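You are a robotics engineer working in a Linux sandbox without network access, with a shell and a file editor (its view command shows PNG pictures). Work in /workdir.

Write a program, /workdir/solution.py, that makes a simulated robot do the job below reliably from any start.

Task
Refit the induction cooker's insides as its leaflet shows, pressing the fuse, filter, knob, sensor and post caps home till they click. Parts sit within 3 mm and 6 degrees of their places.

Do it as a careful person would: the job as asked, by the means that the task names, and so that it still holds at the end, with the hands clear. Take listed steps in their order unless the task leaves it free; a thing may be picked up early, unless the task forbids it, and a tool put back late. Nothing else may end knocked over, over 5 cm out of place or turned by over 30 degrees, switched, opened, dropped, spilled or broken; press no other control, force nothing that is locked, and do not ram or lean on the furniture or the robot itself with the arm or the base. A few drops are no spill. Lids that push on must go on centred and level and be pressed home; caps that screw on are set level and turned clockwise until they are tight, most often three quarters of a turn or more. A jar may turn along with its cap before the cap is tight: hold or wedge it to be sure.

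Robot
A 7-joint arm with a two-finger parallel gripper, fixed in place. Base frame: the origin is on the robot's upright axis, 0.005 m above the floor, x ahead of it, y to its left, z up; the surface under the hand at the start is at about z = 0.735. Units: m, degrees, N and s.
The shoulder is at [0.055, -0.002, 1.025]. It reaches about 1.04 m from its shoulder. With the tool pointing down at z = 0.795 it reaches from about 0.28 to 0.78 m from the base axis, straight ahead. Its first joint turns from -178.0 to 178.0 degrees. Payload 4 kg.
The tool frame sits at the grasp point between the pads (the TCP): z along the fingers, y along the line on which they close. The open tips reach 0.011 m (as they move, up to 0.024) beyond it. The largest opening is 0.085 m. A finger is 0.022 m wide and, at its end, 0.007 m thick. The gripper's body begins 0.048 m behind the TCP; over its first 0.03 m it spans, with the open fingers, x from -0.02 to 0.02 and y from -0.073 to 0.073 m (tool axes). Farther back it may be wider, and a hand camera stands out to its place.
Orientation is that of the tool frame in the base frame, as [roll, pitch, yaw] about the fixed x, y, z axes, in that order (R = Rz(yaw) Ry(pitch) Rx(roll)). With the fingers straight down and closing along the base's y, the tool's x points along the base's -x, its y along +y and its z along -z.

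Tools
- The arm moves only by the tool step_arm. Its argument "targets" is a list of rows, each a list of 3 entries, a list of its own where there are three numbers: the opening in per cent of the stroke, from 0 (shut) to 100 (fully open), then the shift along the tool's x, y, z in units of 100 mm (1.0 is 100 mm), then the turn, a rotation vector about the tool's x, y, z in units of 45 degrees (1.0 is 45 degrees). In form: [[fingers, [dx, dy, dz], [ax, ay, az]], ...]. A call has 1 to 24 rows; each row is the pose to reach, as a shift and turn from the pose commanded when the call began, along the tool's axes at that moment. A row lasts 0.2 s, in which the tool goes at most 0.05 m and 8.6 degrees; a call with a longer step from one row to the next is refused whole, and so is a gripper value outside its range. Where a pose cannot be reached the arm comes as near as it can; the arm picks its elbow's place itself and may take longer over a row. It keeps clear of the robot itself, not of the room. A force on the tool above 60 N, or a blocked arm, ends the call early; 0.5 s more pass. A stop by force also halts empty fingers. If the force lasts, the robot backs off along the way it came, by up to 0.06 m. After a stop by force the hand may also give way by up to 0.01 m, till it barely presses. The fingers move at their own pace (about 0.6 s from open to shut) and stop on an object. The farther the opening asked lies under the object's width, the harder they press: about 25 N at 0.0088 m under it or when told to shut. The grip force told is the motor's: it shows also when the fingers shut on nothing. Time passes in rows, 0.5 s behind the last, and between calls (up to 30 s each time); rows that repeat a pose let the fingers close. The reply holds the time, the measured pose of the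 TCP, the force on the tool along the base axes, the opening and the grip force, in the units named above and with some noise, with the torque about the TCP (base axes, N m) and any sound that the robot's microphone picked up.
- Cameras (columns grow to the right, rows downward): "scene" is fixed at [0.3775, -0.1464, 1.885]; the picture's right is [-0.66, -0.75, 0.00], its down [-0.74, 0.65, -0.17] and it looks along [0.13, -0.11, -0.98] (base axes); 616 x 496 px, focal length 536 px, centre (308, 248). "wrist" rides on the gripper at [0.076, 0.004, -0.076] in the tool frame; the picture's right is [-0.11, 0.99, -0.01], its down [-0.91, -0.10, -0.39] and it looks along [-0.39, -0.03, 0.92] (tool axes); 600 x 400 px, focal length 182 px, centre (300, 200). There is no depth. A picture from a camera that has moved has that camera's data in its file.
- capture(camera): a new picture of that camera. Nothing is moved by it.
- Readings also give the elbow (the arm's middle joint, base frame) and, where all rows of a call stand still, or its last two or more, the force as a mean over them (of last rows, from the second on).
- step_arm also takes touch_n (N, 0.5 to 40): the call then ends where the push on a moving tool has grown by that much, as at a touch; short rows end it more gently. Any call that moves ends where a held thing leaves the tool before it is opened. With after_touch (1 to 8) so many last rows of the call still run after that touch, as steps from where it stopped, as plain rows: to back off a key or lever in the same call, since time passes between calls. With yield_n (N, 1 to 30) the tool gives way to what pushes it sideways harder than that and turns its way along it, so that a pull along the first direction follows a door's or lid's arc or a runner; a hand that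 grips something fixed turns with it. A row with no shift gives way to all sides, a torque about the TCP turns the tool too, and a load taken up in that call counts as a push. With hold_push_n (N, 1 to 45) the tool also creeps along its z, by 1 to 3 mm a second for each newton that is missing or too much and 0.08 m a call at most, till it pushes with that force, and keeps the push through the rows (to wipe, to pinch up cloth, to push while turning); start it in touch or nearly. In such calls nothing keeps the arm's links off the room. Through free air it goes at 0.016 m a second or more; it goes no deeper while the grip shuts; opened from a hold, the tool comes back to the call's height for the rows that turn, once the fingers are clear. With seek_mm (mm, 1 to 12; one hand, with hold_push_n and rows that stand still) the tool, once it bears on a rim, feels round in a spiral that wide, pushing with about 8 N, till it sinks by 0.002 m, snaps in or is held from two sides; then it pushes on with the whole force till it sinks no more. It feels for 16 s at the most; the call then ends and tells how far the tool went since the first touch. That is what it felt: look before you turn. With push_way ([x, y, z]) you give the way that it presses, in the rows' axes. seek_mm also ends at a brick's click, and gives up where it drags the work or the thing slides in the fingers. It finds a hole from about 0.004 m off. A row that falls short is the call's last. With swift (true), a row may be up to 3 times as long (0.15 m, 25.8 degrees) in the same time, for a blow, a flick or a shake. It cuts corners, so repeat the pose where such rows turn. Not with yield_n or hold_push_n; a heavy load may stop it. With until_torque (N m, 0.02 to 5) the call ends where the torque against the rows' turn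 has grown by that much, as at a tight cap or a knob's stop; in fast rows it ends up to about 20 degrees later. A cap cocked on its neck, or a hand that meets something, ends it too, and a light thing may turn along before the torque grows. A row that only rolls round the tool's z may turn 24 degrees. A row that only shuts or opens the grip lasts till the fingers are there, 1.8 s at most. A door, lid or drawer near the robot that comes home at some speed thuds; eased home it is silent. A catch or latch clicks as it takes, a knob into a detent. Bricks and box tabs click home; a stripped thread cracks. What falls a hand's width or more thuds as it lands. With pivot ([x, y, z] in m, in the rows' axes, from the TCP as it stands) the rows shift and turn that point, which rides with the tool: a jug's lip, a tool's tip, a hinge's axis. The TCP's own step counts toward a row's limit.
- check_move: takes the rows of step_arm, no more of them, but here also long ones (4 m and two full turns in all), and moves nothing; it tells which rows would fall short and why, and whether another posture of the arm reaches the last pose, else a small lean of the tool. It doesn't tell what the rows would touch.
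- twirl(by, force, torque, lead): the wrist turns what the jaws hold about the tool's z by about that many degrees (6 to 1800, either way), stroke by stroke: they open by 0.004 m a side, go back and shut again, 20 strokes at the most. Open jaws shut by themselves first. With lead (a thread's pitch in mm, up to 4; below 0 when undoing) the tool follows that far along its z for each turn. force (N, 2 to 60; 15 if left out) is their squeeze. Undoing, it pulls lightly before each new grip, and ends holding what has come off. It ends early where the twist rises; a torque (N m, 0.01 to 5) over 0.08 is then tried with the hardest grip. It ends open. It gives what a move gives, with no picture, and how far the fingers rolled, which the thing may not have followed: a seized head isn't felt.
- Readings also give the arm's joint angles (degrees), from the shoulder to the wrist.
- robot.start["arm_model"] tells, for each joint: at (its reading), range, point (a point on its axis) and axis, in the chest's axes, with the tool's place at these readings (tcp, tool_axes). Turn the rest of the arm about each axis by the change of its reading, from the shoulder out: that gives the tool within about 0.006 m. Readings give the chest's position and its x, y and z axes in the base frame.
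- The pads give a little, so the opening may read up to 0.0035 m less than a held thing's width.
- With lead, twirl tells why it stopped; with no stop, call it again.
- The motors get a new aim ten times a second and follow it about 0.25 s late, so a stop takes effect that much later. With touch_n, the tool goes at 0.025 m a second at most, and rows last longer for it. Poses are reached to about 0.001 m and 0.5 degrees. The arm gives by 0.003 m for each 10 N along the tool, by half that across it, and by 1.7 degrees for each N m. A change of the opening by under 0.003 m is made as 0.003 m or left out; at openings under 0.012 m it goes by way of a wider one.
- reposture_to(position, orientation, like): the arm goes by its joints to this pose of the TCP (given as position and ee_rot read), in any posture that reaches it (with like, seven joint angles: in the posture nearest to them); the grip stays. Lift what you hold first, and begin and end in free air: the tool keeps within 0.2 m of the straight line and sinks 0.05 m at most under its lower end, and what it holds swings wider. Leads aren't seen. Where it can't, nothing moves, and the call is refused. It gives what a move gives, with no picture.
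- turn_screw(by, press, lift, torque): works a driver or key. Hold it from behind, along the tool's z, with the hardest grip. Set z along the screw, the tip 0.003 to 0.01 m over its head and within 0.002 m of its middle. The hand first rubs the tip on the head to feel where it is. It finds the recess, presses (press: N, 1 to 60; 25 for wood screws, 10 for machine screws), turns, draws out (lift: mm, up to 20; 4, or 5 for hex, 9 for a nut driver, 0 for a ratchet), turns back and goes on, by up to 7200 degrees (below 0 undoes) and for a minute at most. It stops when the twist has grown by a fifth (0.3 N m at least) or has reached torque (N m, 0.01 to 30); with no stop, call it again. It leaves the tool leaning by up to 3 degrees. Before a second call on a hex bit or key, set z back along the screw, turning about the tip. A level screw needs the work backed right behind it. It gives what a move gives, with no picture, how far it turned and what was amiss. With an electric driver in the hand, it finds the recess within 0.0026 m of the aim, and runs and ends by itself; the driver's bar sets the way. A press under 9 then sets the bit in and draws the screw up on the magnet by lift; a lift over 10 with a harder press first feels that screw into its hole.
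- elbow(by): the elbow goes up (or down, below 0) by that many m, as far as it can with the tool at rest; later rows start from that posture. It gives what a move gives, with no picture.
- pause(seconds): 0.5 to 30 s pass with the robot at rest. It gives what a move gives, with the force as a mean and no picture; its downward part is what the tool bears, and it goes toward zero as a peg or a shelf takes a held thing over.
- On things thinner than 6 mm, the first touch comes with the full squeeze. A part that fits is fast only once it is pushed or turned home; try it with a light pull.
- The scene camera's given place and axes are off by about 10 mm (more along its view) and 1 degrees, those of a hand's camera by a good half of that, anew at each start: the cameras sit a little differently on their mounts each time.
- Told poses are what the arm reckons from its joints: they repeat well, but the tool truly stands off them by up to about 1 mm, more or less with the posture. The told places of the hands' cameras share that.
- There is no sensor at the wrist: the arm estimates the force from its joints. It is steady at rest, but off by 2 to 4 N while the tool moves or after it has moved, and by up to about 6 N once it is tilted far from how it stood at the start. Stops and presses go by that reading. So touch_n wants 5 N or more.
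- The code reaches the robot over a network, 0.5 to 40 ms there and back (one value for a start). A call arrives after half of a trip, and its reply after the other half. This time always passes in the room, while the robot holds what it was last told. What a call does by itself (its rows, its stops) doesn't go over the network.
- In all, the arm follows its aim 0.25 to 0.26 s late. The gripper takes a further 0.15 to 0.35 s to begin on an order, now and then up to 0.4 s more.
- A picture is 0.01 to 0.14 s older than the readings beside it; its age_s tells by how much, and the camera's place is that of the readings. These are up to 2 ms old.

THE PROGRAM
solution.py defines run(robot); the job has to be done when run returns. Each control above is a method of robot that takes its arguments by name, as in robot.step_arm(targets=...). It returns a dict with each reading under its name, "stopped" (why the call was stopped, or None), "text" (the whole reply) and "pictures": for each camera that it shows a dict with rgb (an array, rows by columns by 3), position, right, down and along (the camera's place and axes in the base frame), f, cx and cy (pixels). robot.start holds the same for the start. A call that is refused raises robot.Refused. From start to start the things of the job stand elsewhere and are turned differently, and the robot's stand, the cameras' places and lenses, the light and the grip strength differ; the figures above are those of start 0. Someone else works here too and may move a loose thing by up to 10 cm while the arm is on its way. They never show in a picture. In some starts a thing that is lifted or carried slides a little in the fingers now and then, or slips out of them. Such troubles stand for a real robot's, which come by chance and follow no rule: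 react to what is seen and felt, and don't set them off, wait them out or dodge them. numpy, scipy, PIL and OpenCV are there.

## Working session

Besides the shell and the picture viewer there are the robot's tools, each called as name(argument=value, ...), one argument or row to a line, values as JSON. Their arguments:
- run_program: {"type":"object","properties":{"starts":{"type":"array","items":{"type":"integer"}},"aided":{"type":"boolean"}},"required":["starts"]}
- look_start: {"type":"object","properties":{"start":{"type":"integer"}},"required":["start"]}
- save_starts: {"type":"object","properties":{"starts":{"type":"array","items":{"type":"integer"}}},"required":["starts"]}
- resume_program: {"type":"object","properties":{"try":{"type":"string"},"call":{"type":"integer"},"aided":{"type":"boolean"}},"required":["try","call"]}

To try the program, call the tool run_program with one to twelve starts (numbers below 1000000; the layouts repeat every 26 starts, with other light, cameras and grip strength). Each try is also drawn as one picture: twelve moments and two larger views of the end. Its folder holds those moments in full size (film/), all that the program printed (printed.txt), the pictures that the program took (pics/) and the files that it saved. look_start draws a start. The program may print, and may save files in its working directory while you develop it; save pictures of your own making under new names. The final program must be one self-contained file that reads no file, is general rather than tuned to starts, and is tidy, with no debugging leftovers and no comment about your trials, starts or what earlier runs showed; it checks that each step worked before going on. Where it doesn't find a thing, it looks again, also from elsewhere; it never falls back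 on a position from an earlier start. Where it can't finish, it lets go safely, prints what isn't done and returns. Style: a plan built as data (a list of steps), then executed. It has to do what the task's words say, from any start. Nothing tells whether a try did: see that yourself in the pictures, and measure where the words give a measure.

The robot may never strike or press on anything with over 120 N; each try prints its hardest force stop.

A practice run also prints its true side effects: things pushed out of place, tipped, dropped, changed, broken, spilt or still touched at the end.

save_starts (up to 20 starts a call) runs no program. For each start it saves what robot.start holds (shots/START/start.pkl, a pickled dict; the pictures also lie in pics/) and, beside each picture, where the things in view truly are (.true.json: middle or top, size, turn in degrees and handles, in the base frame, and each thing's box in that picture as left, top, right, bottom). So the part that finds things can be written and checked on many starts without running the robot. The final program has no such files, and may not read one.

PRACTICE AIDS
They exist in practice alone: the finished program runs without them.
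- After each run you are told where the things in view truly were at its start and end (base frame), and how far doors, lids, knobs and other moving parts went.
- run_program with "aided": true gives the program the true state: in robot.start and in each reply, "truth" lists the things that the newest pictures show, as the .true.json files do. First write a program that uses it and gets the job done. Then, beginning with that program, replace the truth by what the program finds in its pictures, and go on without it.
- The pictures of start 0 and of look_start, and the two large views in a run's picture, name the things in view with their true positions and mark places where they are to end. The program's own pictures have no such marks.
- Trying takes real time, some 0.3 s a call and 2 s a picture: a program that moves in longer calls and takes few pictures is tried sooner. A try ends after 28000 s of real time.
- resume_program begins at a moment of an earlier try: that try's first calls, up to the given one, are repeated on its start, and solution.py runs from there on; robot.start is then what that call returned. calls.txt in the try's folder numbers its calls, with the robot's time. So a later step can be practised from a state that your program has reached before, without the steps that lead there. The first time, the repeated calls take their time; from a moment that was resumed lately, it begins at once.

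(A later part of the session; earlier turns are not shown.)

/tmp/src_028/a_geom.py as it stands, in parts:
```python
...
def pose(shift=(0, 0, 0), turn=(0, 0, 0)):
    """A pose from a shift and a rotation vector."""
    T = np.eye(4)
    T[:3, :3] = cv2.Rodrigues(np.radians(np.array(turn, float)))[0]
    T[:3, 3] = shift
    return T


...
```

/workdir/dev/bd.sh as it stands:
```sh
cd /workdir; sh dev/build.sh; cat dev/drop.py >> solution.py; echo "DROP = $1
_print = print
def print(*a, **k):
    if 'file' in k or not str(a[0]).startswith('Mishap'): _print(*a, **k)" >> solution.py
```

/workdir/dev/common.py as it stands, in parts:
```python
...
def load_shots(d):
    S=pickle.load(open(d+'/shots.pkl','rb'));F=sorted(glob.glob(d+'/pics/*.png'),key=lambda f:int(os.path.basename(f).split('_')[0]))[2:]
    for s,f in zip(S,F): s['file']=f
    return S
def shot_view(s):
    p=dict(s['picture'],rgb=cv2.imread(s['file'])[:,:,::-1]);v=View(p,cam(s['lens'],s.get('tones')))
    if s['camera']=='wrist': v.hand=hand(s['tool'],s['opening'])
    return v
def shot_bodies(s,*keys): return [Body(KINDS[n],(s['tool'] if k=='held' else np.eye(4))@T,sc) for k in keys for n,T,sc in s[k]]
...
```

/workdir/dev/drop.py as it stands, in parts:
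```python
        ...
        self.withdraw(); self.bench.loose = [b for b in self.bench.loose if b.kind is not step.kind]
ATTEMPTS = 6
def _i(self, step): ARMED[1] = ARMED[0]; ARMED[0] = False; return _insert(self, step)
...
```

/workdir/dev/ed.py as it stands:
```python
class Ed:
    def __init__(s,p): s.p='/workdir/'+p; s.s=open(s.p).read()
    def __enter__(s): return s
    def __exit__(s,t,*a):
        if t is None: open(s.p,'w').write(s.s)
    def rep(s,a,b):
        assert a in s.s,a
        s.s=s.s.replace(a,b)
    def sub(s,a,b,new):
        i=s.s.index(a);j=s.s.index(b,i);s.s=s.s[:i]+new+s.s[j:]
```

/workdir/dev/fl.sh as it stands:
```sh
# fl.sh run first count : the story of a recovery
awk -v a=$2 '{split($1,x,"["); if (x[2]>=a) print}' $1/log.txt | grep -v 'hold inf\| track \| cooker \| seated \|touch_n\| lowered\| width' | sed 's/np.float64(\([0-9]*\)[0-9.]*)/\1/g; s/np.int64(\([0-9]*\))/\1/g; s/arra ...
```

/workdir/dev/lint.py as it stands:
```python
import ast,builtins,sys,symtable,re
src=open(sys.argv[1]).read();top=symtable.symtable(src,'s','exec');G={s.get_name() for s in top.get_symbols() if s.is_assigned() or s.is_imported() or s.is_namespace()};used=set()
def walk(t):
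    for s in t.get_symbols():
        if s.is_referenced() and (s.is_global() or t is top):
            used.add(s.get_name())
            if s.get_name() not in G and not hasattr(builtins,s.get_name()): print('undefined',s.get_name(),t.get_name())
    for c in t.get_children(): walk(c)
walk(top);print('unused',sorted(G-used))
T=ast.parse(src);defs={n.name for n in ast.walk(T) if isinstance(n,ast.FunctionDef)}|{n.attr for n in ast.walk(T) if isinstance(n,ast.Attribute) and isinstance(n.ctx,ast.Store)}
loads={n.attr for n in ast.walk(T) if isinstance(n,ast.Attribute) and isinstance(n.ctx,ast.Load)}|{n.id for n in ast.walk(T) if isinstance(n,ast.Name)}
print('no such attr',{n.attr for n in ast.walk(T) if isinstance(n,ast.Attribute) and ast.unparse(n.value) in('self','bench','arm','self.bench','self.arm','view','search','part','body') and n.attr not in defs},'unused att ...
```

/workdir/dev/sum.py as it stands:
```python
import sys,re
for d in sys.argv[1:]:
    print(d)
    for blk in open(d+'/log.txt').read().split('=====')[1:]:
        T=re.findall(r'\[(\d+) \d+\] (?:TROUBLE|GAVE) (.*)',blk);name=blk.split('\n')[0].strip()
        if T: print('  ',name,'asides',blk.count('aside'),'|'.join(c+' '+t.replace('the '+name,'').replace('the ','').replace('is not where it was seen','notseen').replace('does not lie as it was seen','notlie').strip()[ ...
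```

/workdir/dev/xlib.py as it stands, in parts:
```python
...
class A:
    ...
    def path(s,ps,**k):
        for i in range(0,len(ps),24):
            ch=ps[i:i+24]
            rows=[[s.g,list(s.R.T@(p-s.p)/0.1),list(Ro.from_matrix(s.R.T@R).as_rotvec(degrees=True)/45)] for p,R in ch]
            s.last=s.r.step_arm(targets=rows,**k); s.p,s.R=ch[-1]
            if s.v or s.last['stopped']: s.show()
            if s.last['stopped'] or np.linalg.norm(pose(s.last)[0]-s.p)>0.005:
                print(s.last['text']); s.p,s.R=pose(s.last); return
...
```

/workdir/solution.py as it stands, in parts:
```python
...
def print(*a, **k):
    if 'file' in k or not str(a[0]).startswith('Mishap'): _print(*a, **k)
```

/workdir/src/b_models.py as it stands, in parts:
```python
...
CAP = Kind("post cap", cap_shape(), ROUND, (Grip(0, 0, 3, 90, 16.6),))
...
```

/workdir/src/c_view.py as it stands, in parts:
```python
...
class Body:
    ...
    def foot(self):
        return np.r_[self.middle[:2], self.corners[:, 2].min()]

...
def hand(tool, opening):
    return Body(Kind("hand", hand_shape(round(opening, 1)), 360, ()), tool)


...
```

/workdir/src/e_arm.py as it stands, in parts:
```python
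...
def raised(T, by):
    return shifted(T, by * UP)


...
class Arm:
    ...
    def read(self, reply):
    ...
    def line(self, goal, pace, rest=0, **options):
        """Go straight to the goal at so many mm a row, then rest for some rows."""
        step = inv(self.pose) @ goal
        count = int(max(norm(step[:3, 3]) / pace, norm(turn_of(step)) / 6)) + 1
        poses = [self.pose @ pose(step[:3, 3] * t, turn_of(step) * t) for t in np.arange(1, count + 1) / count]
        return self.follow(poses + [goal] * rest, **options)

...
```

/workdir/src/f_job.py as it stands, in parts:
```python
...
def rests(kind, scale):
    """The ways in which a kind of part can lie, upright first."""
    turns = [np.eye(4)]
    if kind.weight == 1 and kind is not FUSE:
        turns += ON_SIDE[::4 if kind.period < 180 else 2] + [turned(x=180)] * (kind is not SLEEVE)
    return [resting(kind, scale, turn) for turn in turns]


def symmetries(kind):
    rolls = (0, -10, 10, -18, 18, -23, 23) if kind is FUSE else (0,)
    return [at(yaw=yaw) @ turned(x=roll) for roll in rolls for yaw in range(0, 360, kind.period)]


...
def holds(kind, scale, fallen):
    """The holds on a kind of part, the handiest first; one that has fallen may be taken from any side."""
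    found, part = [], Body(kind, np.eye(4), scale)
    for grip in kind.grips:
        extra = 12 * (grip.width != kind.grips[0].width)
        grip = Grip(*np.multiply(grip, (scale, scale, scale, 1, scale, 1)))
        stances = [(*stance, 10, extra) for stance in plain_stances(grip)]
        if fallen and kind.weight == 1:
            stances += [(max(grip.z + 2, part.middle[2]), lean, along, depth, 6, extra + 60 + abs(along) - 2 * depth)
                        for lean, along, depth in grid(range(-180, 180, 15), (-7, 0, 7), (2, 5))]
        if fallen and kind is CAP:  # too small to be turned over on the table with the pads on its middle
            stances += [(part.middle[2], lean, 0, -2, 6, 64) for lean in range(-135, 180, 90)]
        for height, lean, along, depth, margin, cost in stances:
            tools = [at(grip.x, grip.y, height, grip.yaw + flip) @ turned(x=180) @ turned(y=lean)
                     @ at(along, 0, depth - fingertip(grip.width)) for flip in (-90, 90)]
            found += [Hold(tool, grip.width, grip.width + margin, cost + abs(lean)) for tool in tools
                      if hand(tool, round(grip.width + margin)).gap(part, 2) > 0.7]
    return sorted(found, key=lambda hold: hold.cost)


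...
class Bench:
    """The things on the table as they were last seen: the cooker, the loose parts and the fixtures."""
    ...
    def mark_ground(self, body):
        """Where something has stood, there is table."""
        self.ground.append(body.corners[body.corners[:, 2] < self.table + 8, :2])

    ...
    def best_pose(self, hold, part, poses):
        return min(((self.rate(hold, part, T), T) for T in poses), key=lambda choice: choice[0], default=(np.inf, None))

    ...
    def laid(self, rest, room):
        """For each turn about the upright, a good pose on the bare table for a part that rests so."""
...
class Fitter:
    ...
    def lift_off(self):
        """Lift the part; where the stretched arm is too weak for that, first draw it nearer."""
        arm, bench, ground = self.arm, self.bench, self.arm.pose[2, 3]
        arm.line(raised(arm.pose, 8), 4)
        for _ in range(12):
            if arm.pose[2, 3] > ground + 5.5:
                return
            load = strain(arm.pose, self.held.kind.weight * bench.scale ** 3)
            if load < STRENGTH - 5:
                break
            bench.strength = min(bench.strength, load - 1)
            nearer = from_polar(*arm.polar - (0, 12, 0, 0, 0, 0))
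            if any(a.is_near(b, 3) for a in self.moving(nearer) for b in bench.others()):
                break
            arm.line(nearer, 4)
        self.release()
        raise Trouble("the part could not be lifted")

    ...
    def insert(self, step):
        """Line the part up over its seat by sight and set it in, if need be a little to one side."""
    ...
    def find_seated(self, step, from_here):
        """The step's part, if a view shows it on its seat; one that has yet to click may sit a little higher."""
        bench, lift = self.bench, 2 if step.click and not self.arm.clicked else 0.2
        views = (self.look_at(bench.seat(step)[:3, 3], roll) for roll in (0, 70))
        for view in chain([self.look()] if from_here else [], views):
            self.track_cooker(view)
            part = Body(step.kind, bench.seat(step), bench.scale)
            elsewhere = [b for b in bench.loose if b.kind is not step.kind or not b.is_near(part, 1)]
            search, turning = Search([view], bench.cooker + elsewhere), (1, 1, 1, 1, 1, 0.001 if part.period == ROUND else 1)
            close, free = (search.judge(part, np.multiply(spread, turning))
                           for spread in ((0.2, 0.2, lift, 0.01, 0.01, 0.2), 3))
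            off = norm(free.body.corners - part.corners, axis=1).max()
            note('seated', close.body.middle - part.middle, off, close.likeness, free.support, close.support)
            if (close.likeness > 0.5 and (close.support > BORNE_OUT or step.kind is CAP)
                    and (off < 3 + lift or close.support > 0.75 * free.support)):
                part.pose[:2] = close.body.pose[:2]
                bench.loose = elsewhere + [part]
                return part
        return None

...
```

```bash
cd /workdir && export OMP_NUM_THREADS=1 && python3 - <<'E'
import sys; sys.path.insert(0,'dev')
from ed import Ed
with Ed('src/f_job.py') as e:
    e.rep('((0.2, 0.2, lift, 0.01, 0.01, 0.2), 3)','((0.5, 0.5, lift, 0.01, 0.01, 0.2), 3)')
    e.rep('close.likeness > 0.5 and','close.likeness > 0.45 and')
    e.rep('close.support > 0.75 * free.support','close.support > 0.72 * free.support')
    e.rep('arm.line(raised(arm.pose, 8), 4)','arm.line(raised(arm.pose, 12), 4)')
    e.rep('ground + 5.5','ground + 6')
E
sed -i 's/^ATTEMPTS = 6/ATTEMPTS = 4/' dev/drop.py; sh dev/bd.sh "{'post cap': 1, 'knob': 1}"
```

```text
unused ['NAMES']
no such attr set() unused attr {'__getattr__'}
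```

run_program(
  starts=[40,42,50,51],
  aided=true,
)

```text
start 40: the program ran to its end; ended at 5178 s after 2788 calls; force stops 0; side effects: none; picture: runs/035_start40/film.png
truly, at the start (base frame, m): cooker chassis middle [0.475, -0.413, 0.766], turned -137.0 degrees; power board middle [0.788, -0.347, 0.751], turned 113.0 degrees; heat sink middle [0.606, -0.287, 0.749], turned 27.0 degrees; cooling fan middle [0.672, -0.178, 0.746], turned -108.0 degrees; display board middle [0.505, -0.135, 0.746], turned -109.0 degrees; induction coil middle [0.259, -0.671, 0.746], turned -122.0 degrees; blue sleeve middle [0.124, -0.546, 0.751], turned 154.0 degrees; blue sleeve middle [0.395, -0.716, 0.751], turned -51.0 degrees; blue sleeve middle [0.545, -0.227, 0.751], turned 67.0 degrees; ceramic fuse middle [0.371, -0.229, 0.75], turned -23.0 degrees; mains filter middle [0.294, -0.311, 0.749], turned 30.0 degrees; red dial knob middle [0.62, -0.086, 0.744], turned -26.0 degrees; heat sensor middle [0.278, -0.495, 0.746], turned -7.0 degrees; green post cap middle [0.133, -0.481, 0.744], turned -173.0 degrees; green post cap middle [0.077, -0.597, 0.744], turned -36.0 degrees; green post cap middle [0.2, -0.556, 0.744], turned -161.0 degrees
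truly, at the end (base frame, m): cooker chassis middle [0.47, -0.479, 0.766], turned -132.0 degrees; power board middle [0.533, -0.536, 0.764], turned -132.0 degrees; heat sink middle [0.577, -0.51, 0.765], turned 48.0 degrees; cooling fan middle [0.48, -0.418, 0.754], turned -132.0 degrees; display board middle [0.386, -0.403, 0.76], turned -132.0 degrees; induction coil middle [0.468, -0.477, 0.79], turned -132.0 degrees; blue sleeve middle [0.412, -0.427, 0.768], turned -173.0 degrees; blue sleeve middle [0.437, -0.564, 0.768], turned -88.0 degrees; blue sleeve middle [0.551, -0.437, 0.768], turned 55.0 degrees; mains filter middle [0.409, -0.496, 0.757], turned -132.0 degrees; red dial knob middle [0.356, -0.435, 0.767], turned 85.0 degrees; heat sensor middle [0.478, -0.486, 0.8], turned 70.0 degrees; green post cap middle [0.531, -0.28, 0.745], turned -45.0 degrees; green post cap middle [0.077, -0.597, 0.744], turned -36.0 degrees; green post cap middle [0.199, -0.558, 0.744], turned -161.0 degrees
GAVE UP the post cap could not be fitted
GAVE UP the post cap could not be fitted
GAVE UP the post cap could not be fitted
All parts are fitted.

start 42: the program ran to its end; ended at 3751 s after 2030 calls; force stops 0; side effects: none; picture: runs/035_start42/film.png
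truly, at the start (base frame, m): cooker chassis middle [0.376, -0.448, 0.774], turned -127.0 degrees; power board middle [0.588, -0.299, 0.758], turned -28.0 degrees; heat sink middle [0.617, -0.204, 0.757], turned -176.0 degrees; cooling fan middle [0.578, -0.04, 0.753], turned -34.0 degrees; display board middle [0.436, -0.219, 0.754], turned -143.0 degrees; induction coil middle [0.262, -0.664, 0.753], turned -142.0 degrees; blue sleeve middle [0.127, -0.489, 0.758], turned 41.0 degrees; blue sleeve middle [0.174, -0.584, 0.758], turned 92.0 degrees; blue sleeve middle [0.248, -0.314, 0.758], turned -4.0 degrees; ceramic fuse middle [0.639, -0.129, 0.757], turned 162.0 degrees; mains filter middle [0.075, -0.575, 0.756], turned -173.0 degrees; red dial knob middle [0.15, -0.543, 0.752], turned -128.0 degrees; heat sensor middle [0.206, -0.535, 0.753], turned -115.0 degrees; green post cap middle [0.161, -0.751, 0.752], turned 42.0 degrees; green post cap middle [0.681, -0.194, 0.752], turned -46.0 degrees; green post cap middle [0.318, -0.235, 0.752], turned 112.0 degrees
truly, at the end (base frame, m): cooker chassis middle [0.376, -0.448, 0.774], turned -127.0 degrees; power board middle [0.445, -0.499, 0.772], turned -127.0 degrees; heat sink middle [0.487, -0.47, 0.773], turned 53.0 degrees; cooling fan middle [0.381, -0.384, 0.761], turned -37.0 degrees; display board middle [0.285, -0.378, 0.768], turned -127.0 degrees; induction coil middle [0.374, -0.446, 0.799], turned -127.0 degrees; blue sleeve middle [0.35, -0.536, 0.776], turned 48.0 degrees; blue sleeve middle [0.313, -0.399, 0.776], turned 111.0 degrees; ceramic fuse middle [0.398, -0.535, 0.77], turned 53.0 degrees; mains filter middle [0.316, -0.47, 0.764], turned -127.0 degrees; red dial knob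 middle [0.258, -0.413, 0.775], turned 8.0 degrees; heat sensor middle [0.384, -0.453, 0.808], turned -92.0 degrees; green post cap middle [0.5, -0.3, 0.753], turned 105.0 degrees; green post cap middle [0.681, -0.194, 0.752], turned -46.0 degrees; green post cap middle [0.454, -0.399, 0.802], turned 134.0 degrees
GAVE UP the post cap could not be fitted
GAVE UP the post cap could not be fitted
All parts are fitted.

start 50: the program ran to its end; ended at 1602 s after 1032 calls; force stops 0; side effects: none; picture: runs/035_start50/film.png
truly, at the start (base frame, m): cooker chassis middle [0.428, -0.519, 0.777], turned -151.0 degrees; power board middle [0.712, -0.378, 0.761], turned 5.0 degrees; heat sink middle [0.581, -0.317, 0.76], turned -150.0 degrees; cooling fan middle [0.612, -0.237, 0.756], turned 167.0 degrees; display board middle [0.501, -0.222, 0.757], turned -144.0 degrees; induction coil middle [0.209, -0.739, 0.756], turned -178.0 degrees; blue sleeve middle [0.227, -0.434, 0.761], turned -92.0 degrees; blue sleeve middle [0.249, -0.552, 0.761], turned 133.0 degrees; blue sleeve middle [0.063, -0.658, 0.761], turned -71.0 degrees; ceramic fuse middle [0.696, -0.208, 0.76], turned -117.0 degrees; mains filter middle [0.37, -0.32, 0.759], turned -92.0 degrees; red dial knob middle [0.621, -0.108, 0.754], turned 45.0 degrees; heat sensor middle [0.022, -0.66, 0.756], turned -157.0 degrees; green post cap middle [0.162, -0.586, 0.754], turned 50.0 degrees; green post cap middle [0.546, -0.262, 0.754], turned 168.0 degrees; green post cap middle [0.057, -0.603, 0.754], turned -100.0 degrees
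truly, at the end (base frame, m): cooker chassis middle [0.428, -0.519, 0.777], turned -151.0 degrees; power board middle [0.472, -0.597, 0.775], turned -151.0 degrees; heat sink middle [0.524, -0.587, 0.776], turned -151.0 degrees; cooling fan middle [0.46, -0.461, 0.764], turned 119.0 degrees; display board middle [0.371, -0.416, 0.771], turned -151.0 degrees; induction coil middle [0.427, -0.516, 0.803], turned -151.0 degrees; blue sleeve middle [0.389, -0.448, 0.779], turned 170.0 degrees; blue sleeve middle [0.367, -0.592, 0.779], turned 4.0 degrees; ceramic fuse middle [0.412, -0.611, 0.773], turned 29.0 degrees; mains filter middle [0.363, -0.516, 0.767], turned 29.0 degrees; red dial knob middle [0.331, -0.439, 0.778], turned 92.0 degrees; heat sensor middle [0.433, -0.527, 0.813], turned -132.0 degrees; green post cap middle [0.523, -0.505, 0.807], turned -14.0 degrees; green post cap middle [0.367, -0.592, 0.807], turned 38.0 degrees; green post cap middle [0.388, -0.448, 0.807], turned 63.0 degrees
All parts are fitted.

start 51: the program ran to its end; ended at 2505 s after 1450 calls; force stops 0; side effects: wc clip1 on the floor; picture: runs/035_start51/film.png
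truly, at the start (base frame, m): cooker chassis middle [0.501, -0.116, 0.77], turned 94.0 degrees; power board middle [0.715, 0.233, 0.755], turned 69.0 degrees; heat sink middle [0.673, 0.077, 0.753], turned -145.0 degrees; cooling fan middle [0.471, 0.057, 0.75], turned -109.0 degrees; display board middle [0.389, 0.137, 0.751], turned -94.0 degrees; induction coil middle [0.601, -0.448, 0.75], turned 75.0 degrees; blue sleeve middle [0.403, -0.619, 0.755], turned -113.0 degrees; blue sleeve middle [0.712, -0.017, 0.755], turned 31.0 degrees; blue sleeve middle [0.489, -0.336, 0.755], turned -30.0 degrees; ceramic fuse middle [0.392, -0.506, 0.754], turned 99.0 degrees; mains filter middle [0.457, 0.237, 0.753], turned -103.0 degrees; red dial knob middle [0.482, -0.492, 0.749], turned -36.0 degrees; heat sensor middle [0.529, -0.62, 0.75], turned 132.0 degrees; green post cap middle [0.609, 0.18, 0.749], turned -56.0 degrees; green post cap middle [0.4, -0.393, 0.749], turned -14.0 degrees; green post cap middle [0.443, -0.342, 0.749], turned 27.0 degrees
truly, at the end (base frame, m): cooker chassis middle [0.501, -0.116, 0.77], turned 94.0 degrees; power board middle [0.42, -0.122, 0.768], turned 94.0 degrees; heat sink middle [0.408, -0.169, 0.769], turned 94.0 degrees; cooling fan middle [0.538, -0.166, 0.758], turned -86.0 degrees; display board middle [0.61, -0.109, 0.764], turned 94.0 degrees; induction coil middle [0.504, -0.117, 0.793], turned 94.0 degrees; blue sleeve middle [0.476, -0.201, 0.772], turned -79.0 degrees; blue sleeve middle [0.576, -0.112, 0.772], turned 170.0 degrees; blue sleeve middle [0.465, -0.037, 0.772], turned -8.0 degrees; ceramic fuse middle [0.431, -0.067, 0.766], turned -86.0 degrees; mains filter middle [0.53, -0.063, 0.761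], turned 94.0 degrees; red dial knob middle [0.607, -0.067, 0.77], turned -11.0 degrees; heat sensor middle [0.492, -0.117, 0.802], turned -161.0 degrees; green post cap middle [0.522, -0.237, 0.749], turned -88.0 degrees; green post cap middle [0.476, -0.2, 0.797], turned 154.0 degrees
GAVE UP the post cap could not be fitted
GAVE UP the post cap could not be fitted
All parts are fitted.
```

```bash
cd /workdir; python3 dev/sum.py runs/035_* | cut -c1-200;  c=$(grep 'DROPPED post cap' runs/035_start40/log.txt | head -1 | sed 's/\[\([0-9]*\) .*/\1/'); sh dev/fl.sh runs/035_start40 $c 30 | grep -v 'hole\|inspect'; grep -h 'cooker .* 0\.[0-9]* 0\.[0-9]*$' runs/035_start40/log.txt | awk 'NF>8' | awk -F']' '{n=split($3,a," "); if(n==3) print}' | head
```

```text
runs/035_start40
   power board asides 1 51 hold does not suit seat
   knob asides 5 327 DROPPED knob|587 hand cannot get at
   post cap asides 10 852 DROPPED post cap|1112 hand cannot get at|1375 hand cannot get at|1379 it found no way there; nothing mov|1379 UP  could not be fitted
   post cap asides 10 1402 fingers did not close on|1444 arm fell short (stopped in row 7: |1711 hand cannot get at|1974 hand cannot get at|1974 UP  could not be fitted
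   post cap asides 15 2003 DROPPED post cap|2258 hand cannot get at|2521 hand cannot get at|2782 hand cannot get at|2782 UP  could not be fitted
runs/035_start42
   knob asides 1 263 DROPPED knob
   post cap asides 0 571 DROPPED post cap
   post cap asides 15 663 DROPPED post cap|924 hand cannot get at|1186 hand cannot get at|1448 hand cannot get at|1448 UP  could not be fitted
   post cap asides 10 1468 notlie|1492 fingers did not close on|1759 hand cannot get at|2024 hand cannot get at|2024 UP  could not be fitted
runs/035_start50
   knob asides 3 314 DROPPED knob
   post cap asides 0 732 DROPPED post cap
   post cap asides 0 824 DROPPED post cap
   post cap asides 1 914 DROPPED post cap
runs/035_start51
   knob asides 2 267 DROPPED knob|357 notlie
   post cap asides 0 692 DROPPED post cap
   post cap asides 10 774 notseen|803 DROPPED post cap|1061 hand cannot get at|1322 hand cannot get at|1322 UP  could not be fitted
   post cap asides 0 1342 notlie|1364 notlie|1397 DROPPED post cap|1444 notlie|1444 UP  could not be fitted
[852 156] TROUBLE DROPPED post cap
[882 160] examine [1.43 0.86 0.64] [-0. -0. 1.] (([ 0.51, -0.29, -0.11]), 180)
[884 188] hold 213.315 96 ((16, 22, 183), ([-46.72, 603.52, 815.25, -55.28, -49.32, -34.17]))
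[898 188] aside [-29.02 542.49 765.95 104.05 -28.94 -7.53] [-1. -0. 0.]
[931 192] examine [1.51 0.83 0.78] [-1. 0.06 -0. ] (([-0.05, -0.26, -0.51]), 90)
[934 203] hold 142.248 96 ((16, 22, 108), ([-31.75, 547.24, 766.03, 109.56, 43.86, 11.63]))
[948 203] aside [-29.98 537.9 769.09 -46.62 -34.57 -38.36] [1. 0. 0.]
[959 204] straighten [-7.6, 16.9, 30.4, 91.4, -9.0, 73.8, -37.2]
[983 206] examine [1.57 0.82 0.74] [-1. 0. -0.] (([ 0.46, 0.08, -1.3 ]), 90)
[986 218] hold 99.236 96 ((16, 22, 87), ([-29.97, 541.39, 761.94, -44.26, -41.88, -42.97]))
[1000 218] aside [-29.84 537.79 765.62 -44.97 -42.02 -42.41] [ 1. 0. -0.]
[1011 218] straighten [-66.5, 25.2, -54.9, 88.7, 21.3, 77.2, -65.6]
[1035 221] examine [1.53 0.83 0.7 ] [-1. 0. -0.] (([ 0.3 , 0.47, -1.3 ]), 90)
[1038 233] hold 99.234 96 ((16, 22, 87), ([-29.8 , 537.09, 761.94, -44.17, -41.81, -43.04]))
[1052 233] aside [-29.8 537.5 765.83 -44.89 -42.27 -42.44] [1. 0. 0.]
[1063 233] straighten [-40.3, 17.0, -13.9, 89.8, 4.3, 73.5, -48.8]
[48 33] cooker [-40.52 -72.94  -0.13] 88.966 0.067 0.150
[51 33] cooker [ -4.91 -66.49  -0.13] 5.362 0.106 0.721
```

```bash
cd /workdir && export OMP_NUM_THREADS=1 && cat >> dev/common.py <<'E'
def bench_at(d,call):
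    S=load_shots(d); s=[x for x in S if x['call']<=call][-1]; b=Bench(); first=next(x for x in S if x['loose'])
    b.cooker,b.loose,b.fixtures=(shot_bodies(s,k) for k in ('cooker','loose','fixtures')); b.table,b.scale=s['table'],b.cooker[0].scale
    for x in shot_bodies(first,'loose','cooker','fixtures'): b.mark_ground(x)
    return b,shot_view(s)
E
cat > /tmp/q.py <<'E'
exec(open('/workdir/dev/common.py').read())
b,v=bench_at('runs/035_start40',986); part=b.loose[-1]; print(part.kind.name,part.pose,b.table,b.scale)
H=[h for h in holds(CAP,b.scale,True) if h.cost in (109,199)]; print(len(H))
room=b.room(part,v); up=rests(CAP,b.scale)[0]; P=b.laid(up,room); print(len(P))
for h in H:
    st=[part.pose@T for T in symmetries(CAP)]
    k=min(st,key=lambda T:(T@h.tool)[2,2])
    print(h.cost,b.best_pose(h,part,st)[0],(k@h.tool)[2,:3],[hand(k@h.tool,round(o)).foot[2]-b.table for o in (h.width,h.opening)],b.best_pose(h,part,[raised(T,4) for T in P])[0],hand(P[0]@h.tool,round(h.width)).foot[2]-b.table)
E
python3 /tmp/q.py
```

```text
post cap [[   0.     -0.96   -0.27  534.48]
 [  -0.     -0.27    0.96 -289.96]
 [  -1.      0.     -0.    746.3 ]
 [   0.      0.      0.      1.  ]] 738.2557694514602 0.9663690276000786
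8
24
109 6.116641806736548 [ 0.71  0.   -0.71] [np.float64(1.681917243859516), np.float64(1.8224635189842502)] inf -13.953784456416656
109 6.116641806736548 [ 0.71  0.   -0.71] [np.float64(1.681917243859516), np.float64(1.8224635189842502)] inf -13.953784456416656
109 inf [-0.71 -0.   -0.71] [np.float64(-13.058593144564725), np.float64(-13.058593144564725)] 6.139993793913843 0.7865765253818608
109 inf [-0.71 -0.   -0.71] [np.float64(-13.058593144564725), np.float64(-13.058593144564725)] 6.139993793913842 0.7865765253818608
199 inf [-0.71  0.   -0.71] [np.float64(-13.058277301291355), np.float64(-13.058277301291355)] inf -294.99487267627734
199 inf [-0.71  0.   -0.71] [np.float64(-13.058277301291355), np.float64(-13.058277301291355)] inf -294.99487267627734
199 inf [ 0.71 -0.   -0.71] [np.float64(1.681939299343071), np.float64(1.822485911706849)] inf -294.99487267627734
199 inf [ 0.71 -0.   -0.71] [np.float64(1.681939299343071), np.float64(1.822485911706849)] inf -294.99487267627734
```

```bash
cd /workdir && export OMP_NUM_THREADS=1 && python3 - <<'E'
import sys; sys.path.insert(0,'dev')
from ed import Ed
with Ed('src/f_job.py') as e:
    e.sub('''        if fallen and kind is CAP:''','''        for height, lean, along, depth, margin, cost in stances:''','')
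    e.rep('(-7, 0, 7), (2, 5))]','(-7, 0, 7), (0, 2.5, 5))]')
E
sh dev/fl.sh runs/035_start40 327 75 | grep -v 'hole\|inspect\|straighten' | head -24; echo;  sh dev/fl.sh runs/035_start50 314 50 | grep -v 'hole\|inspect\|straighten' | head -12; echo; awk '$1>=1370 && $1<=1382' runs/035_start40/joints.txt; grep 'no way' runs/035_start40/log.txt | cut -c1-400
```

```text
[327 51] TROUBLE DROPPED knob
[356 55] examine [1.6 0.87 0.73] [-0. -0. 1.] (([ 0.51, 0.16, -1.36]), 180)
[359 70] hold 193.883 96 ((24, 30, 177), ([-31.94, 583.07, 760.83, 37.94, 36.89, -47.32]))
[373 70] aside [-30.23 543.24 766.53 90.62 -30.59 -0.42] [ 1. 0. -0.]
[407 73] examine [1.57 0.87 0.8 ] [-1. -0.08 0.06] (([ 0.19, 0.07, -0.07]), 86)
[410 88] hold 89.575 96 ((24, 34, 60), ([-33.62, 548.58, 767.28, 92.39, 26.36, 5.67]))
[424 88] aside [-32.71 540.22 766.68 2.43 3.6 -30.59] [ 1. 0. -0.]
[459 91] examine [1.57 0.87 0.8 ] [-0.99 -0.12 0.05] (([0.72, 0.19, 0.03]), 86)
[462 105] hold 144.507 96 ((24, 30, 116), ([-32.93, 548.7 , 769.27, 0.83, 7.7 , -26.62]))
[476 105] aside [-32.71 547.37 776.98 4.52 3.91 -28.58] [1. 0. 0.]
[510 108] examine [1.58 0.87 0.81] [-0.99 -0.12 0.05] (([ 0.21, 0.69, -0.17]), 86)
[513 123] hold 144.104 96 ((24, 30, 116), ([-32.85, 548.81, 769.46, 0.64, 7.46, -26.81]))
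[527 123] aside [-32.8 547.47 773.6 3.11 6.25 -29.68] [1. 0. 0.]
[561 127] examine [1.64 0.86 0.78] [-1. -0. -0.] (([ 0.77, -0.25, -0.66]), 90)
[564 135] hold 114.250 24 ((24, 34, 60), ([ -32.78, 541.57, 766.94, -177.11, 1.51, -29.96]))
[578 135] aside [-30.95 553.15 762.4 -73.73 -57.89 -15.81] [ 0. -0. 1.]
[587 135] TROUBLE the hand cannot get at the knob
[622 139] examine [1.59 0.89 0.8 ] [ 0. -0.01 1. ] (([ 1.11, 0.34, -0.71]), 0)
[622 140] hold 14.272 24 ((24, 34, 0), ([-32.57, 557.45, 764.27, -28.82, -0.35, -0.64]))
[640 140] held -0.584 1.143 0.655 0.581 24.700 (([-1.12, 0.08, -0.21]), 1)
[643 140] held -0.243 0.776 0.620 0.581 24.700 (([-0.81, 0.2 , -0.22]), 1)
[651 142] pressing 11.074
[657 142] pressed 16 [ 356.1 -435.4 799.2] [ 0.2 2.4 16.9]
[658 142] >> step_arm {'hold_push_n': 26} None {'heard': 'snap'}

[314 54] TROUBLE DROPPED knob
[343 57] examine [1.54 0.9 0.72] [ 0. -0. 1.] (([0.14, 0.36, 0.27]), 180)
[345 83] hold 247.371 96 ((25, 31, 228), ([ -42.89, 555.44, 785.54, -101.11, -14.72, 2.89]))
[358 84] aside [-76.76 525.19 781.24 1.39 0.56 -15.09] [-0. -0. -1.]
[390 87] examine [1.49 0.84 0.64] [-0. 0. -1.] (([-0.27, 0.35, -0.56]), 180)
[392 101] hold 190.887 96 ((25, 31, 177), ([-77.86, 516.72, 769.99, 53.86, 48.46, -35.38]))
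[405 101] aside [ -78.44 520.67 776.8 -101.35 29.54 -5.79] [1. 0. 0.]
[439 104] examine [1.57 0.9 0.67] [-1. 0. -0.] (([-0.24, 0.22, -0.09]), 90)
[441 111] hold 88.704 24 ((25, 35, 60), ([-74.95, 528.18, 776.3 , 75.51, -29.05, 7.51]))
[454 112] aside [-78.08 512.9 771.58 47.88 44.47 -40.14] [-0. -0. 1.]
[486 115] examine [1.66 0.93 0.73] [ 0. -0. 1.] (([-0.37, -0.06, -0.55]), 0)
[486 115] hold 13.298 24 ((25, 35, 0), ([-76.72, 523.96, 773.84, -1.28, 0. , -0. ]))

1370 step_arm [-99.0, 81.1, -59.2, 112.6, 126.9, -3.8, -34.6] [0.5144, -0.2835, 0.7866]
1371 pause [-98.9, 81.0, -59.2, 112.6, 126.9, -3.8, -34.7] [0.5144, -0.2831, 0.7867]
1372 step_arm [-99.0, 84.8, -58.3, 111.2, 127.8, -3.2, -32.1] [0.5143, -0.2845, 0.7616]
1373 pause [-99.0, 84.8, -58.3, 111.2, 127.8, -3.2, -32.1] [0.5143, -0.2845, 0.7616]
1374 step_arm [-98.6, 84.5, -58.1, 111.1, 127.5, -3.1, -32.4] [0.5148, -0.2839, 0.7605]
1375 step_arm [-98.3, 79.9, -58.4, 112.4, 125.1, -4.5, -33.8] [0.5148, -0.2842, 0.7878]
1376 pause [-98.4, 80.0, -58.4, 112.4, 125.1, -4.6, -33.8] [0.515, -0.2843, 0.7877]
1377 step_arm [-98.0, 69.5, -58.8, 114.1, 125.0, -9.0, -42.3] [0.5147, -0.2836, 0.8471]
1378 step_arm [-21.3, 16.2, 14.9, 90.6, 175.5, -73.5, -131.0] [0.4155, -0.2235, 1.0303]
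1380 pause [-21.3, 16.3, 14.8, 90.6, 175.5, -73.5, -130.9] [0.4156, -0.2236, 1.03]
1381 step_arm [-37.4, 4.7, 79.3, 98.9, 175.1, -80.1, -171.9] [-0.0505, -0.312, 1.0802]
1382 step_arm [-37.3, 4.9, 79.6, 98.9, 175.5, -80.2, -172.5] [-0.0537, -0.31, 1.0804]
[1379 327] TROUBLE it found no way there; nothing moved
```

```bash
cd /workdir && ls && wc -l src/*.py && cat dev/final.sh dev/build.sh dev/bd.sh
```

```text
dev
pics
runs
shots
solution.py
src
start0
v
  171 src/a_geom.py
  203 src/b_models.py
  235 src/c_view.py
  303 src/d_find.py
  147 src/e_arm.py
  752 src/f_job.py
 1811 total
cd /workdir; cat src/*.py | grep -v '^ *note(' > solution.py; python3 dev/lint.py solution.py; awk 'length>120{print FILENAME": "FNR": long"}' solution.py
cd /workdir; cat src/*.py dev/hooks.py > solution.py; python3 dev/lint.py solution.py
cd /workdir; sh dev/build.sh; cat dev/drop.py >> solution.py; echo "DROP = $1
_print = print
def print(*a, **k):
    if 'file' in k or not str(a[0]).startswith('Mishap'): _print(*a, **k)" >> solution.py
```

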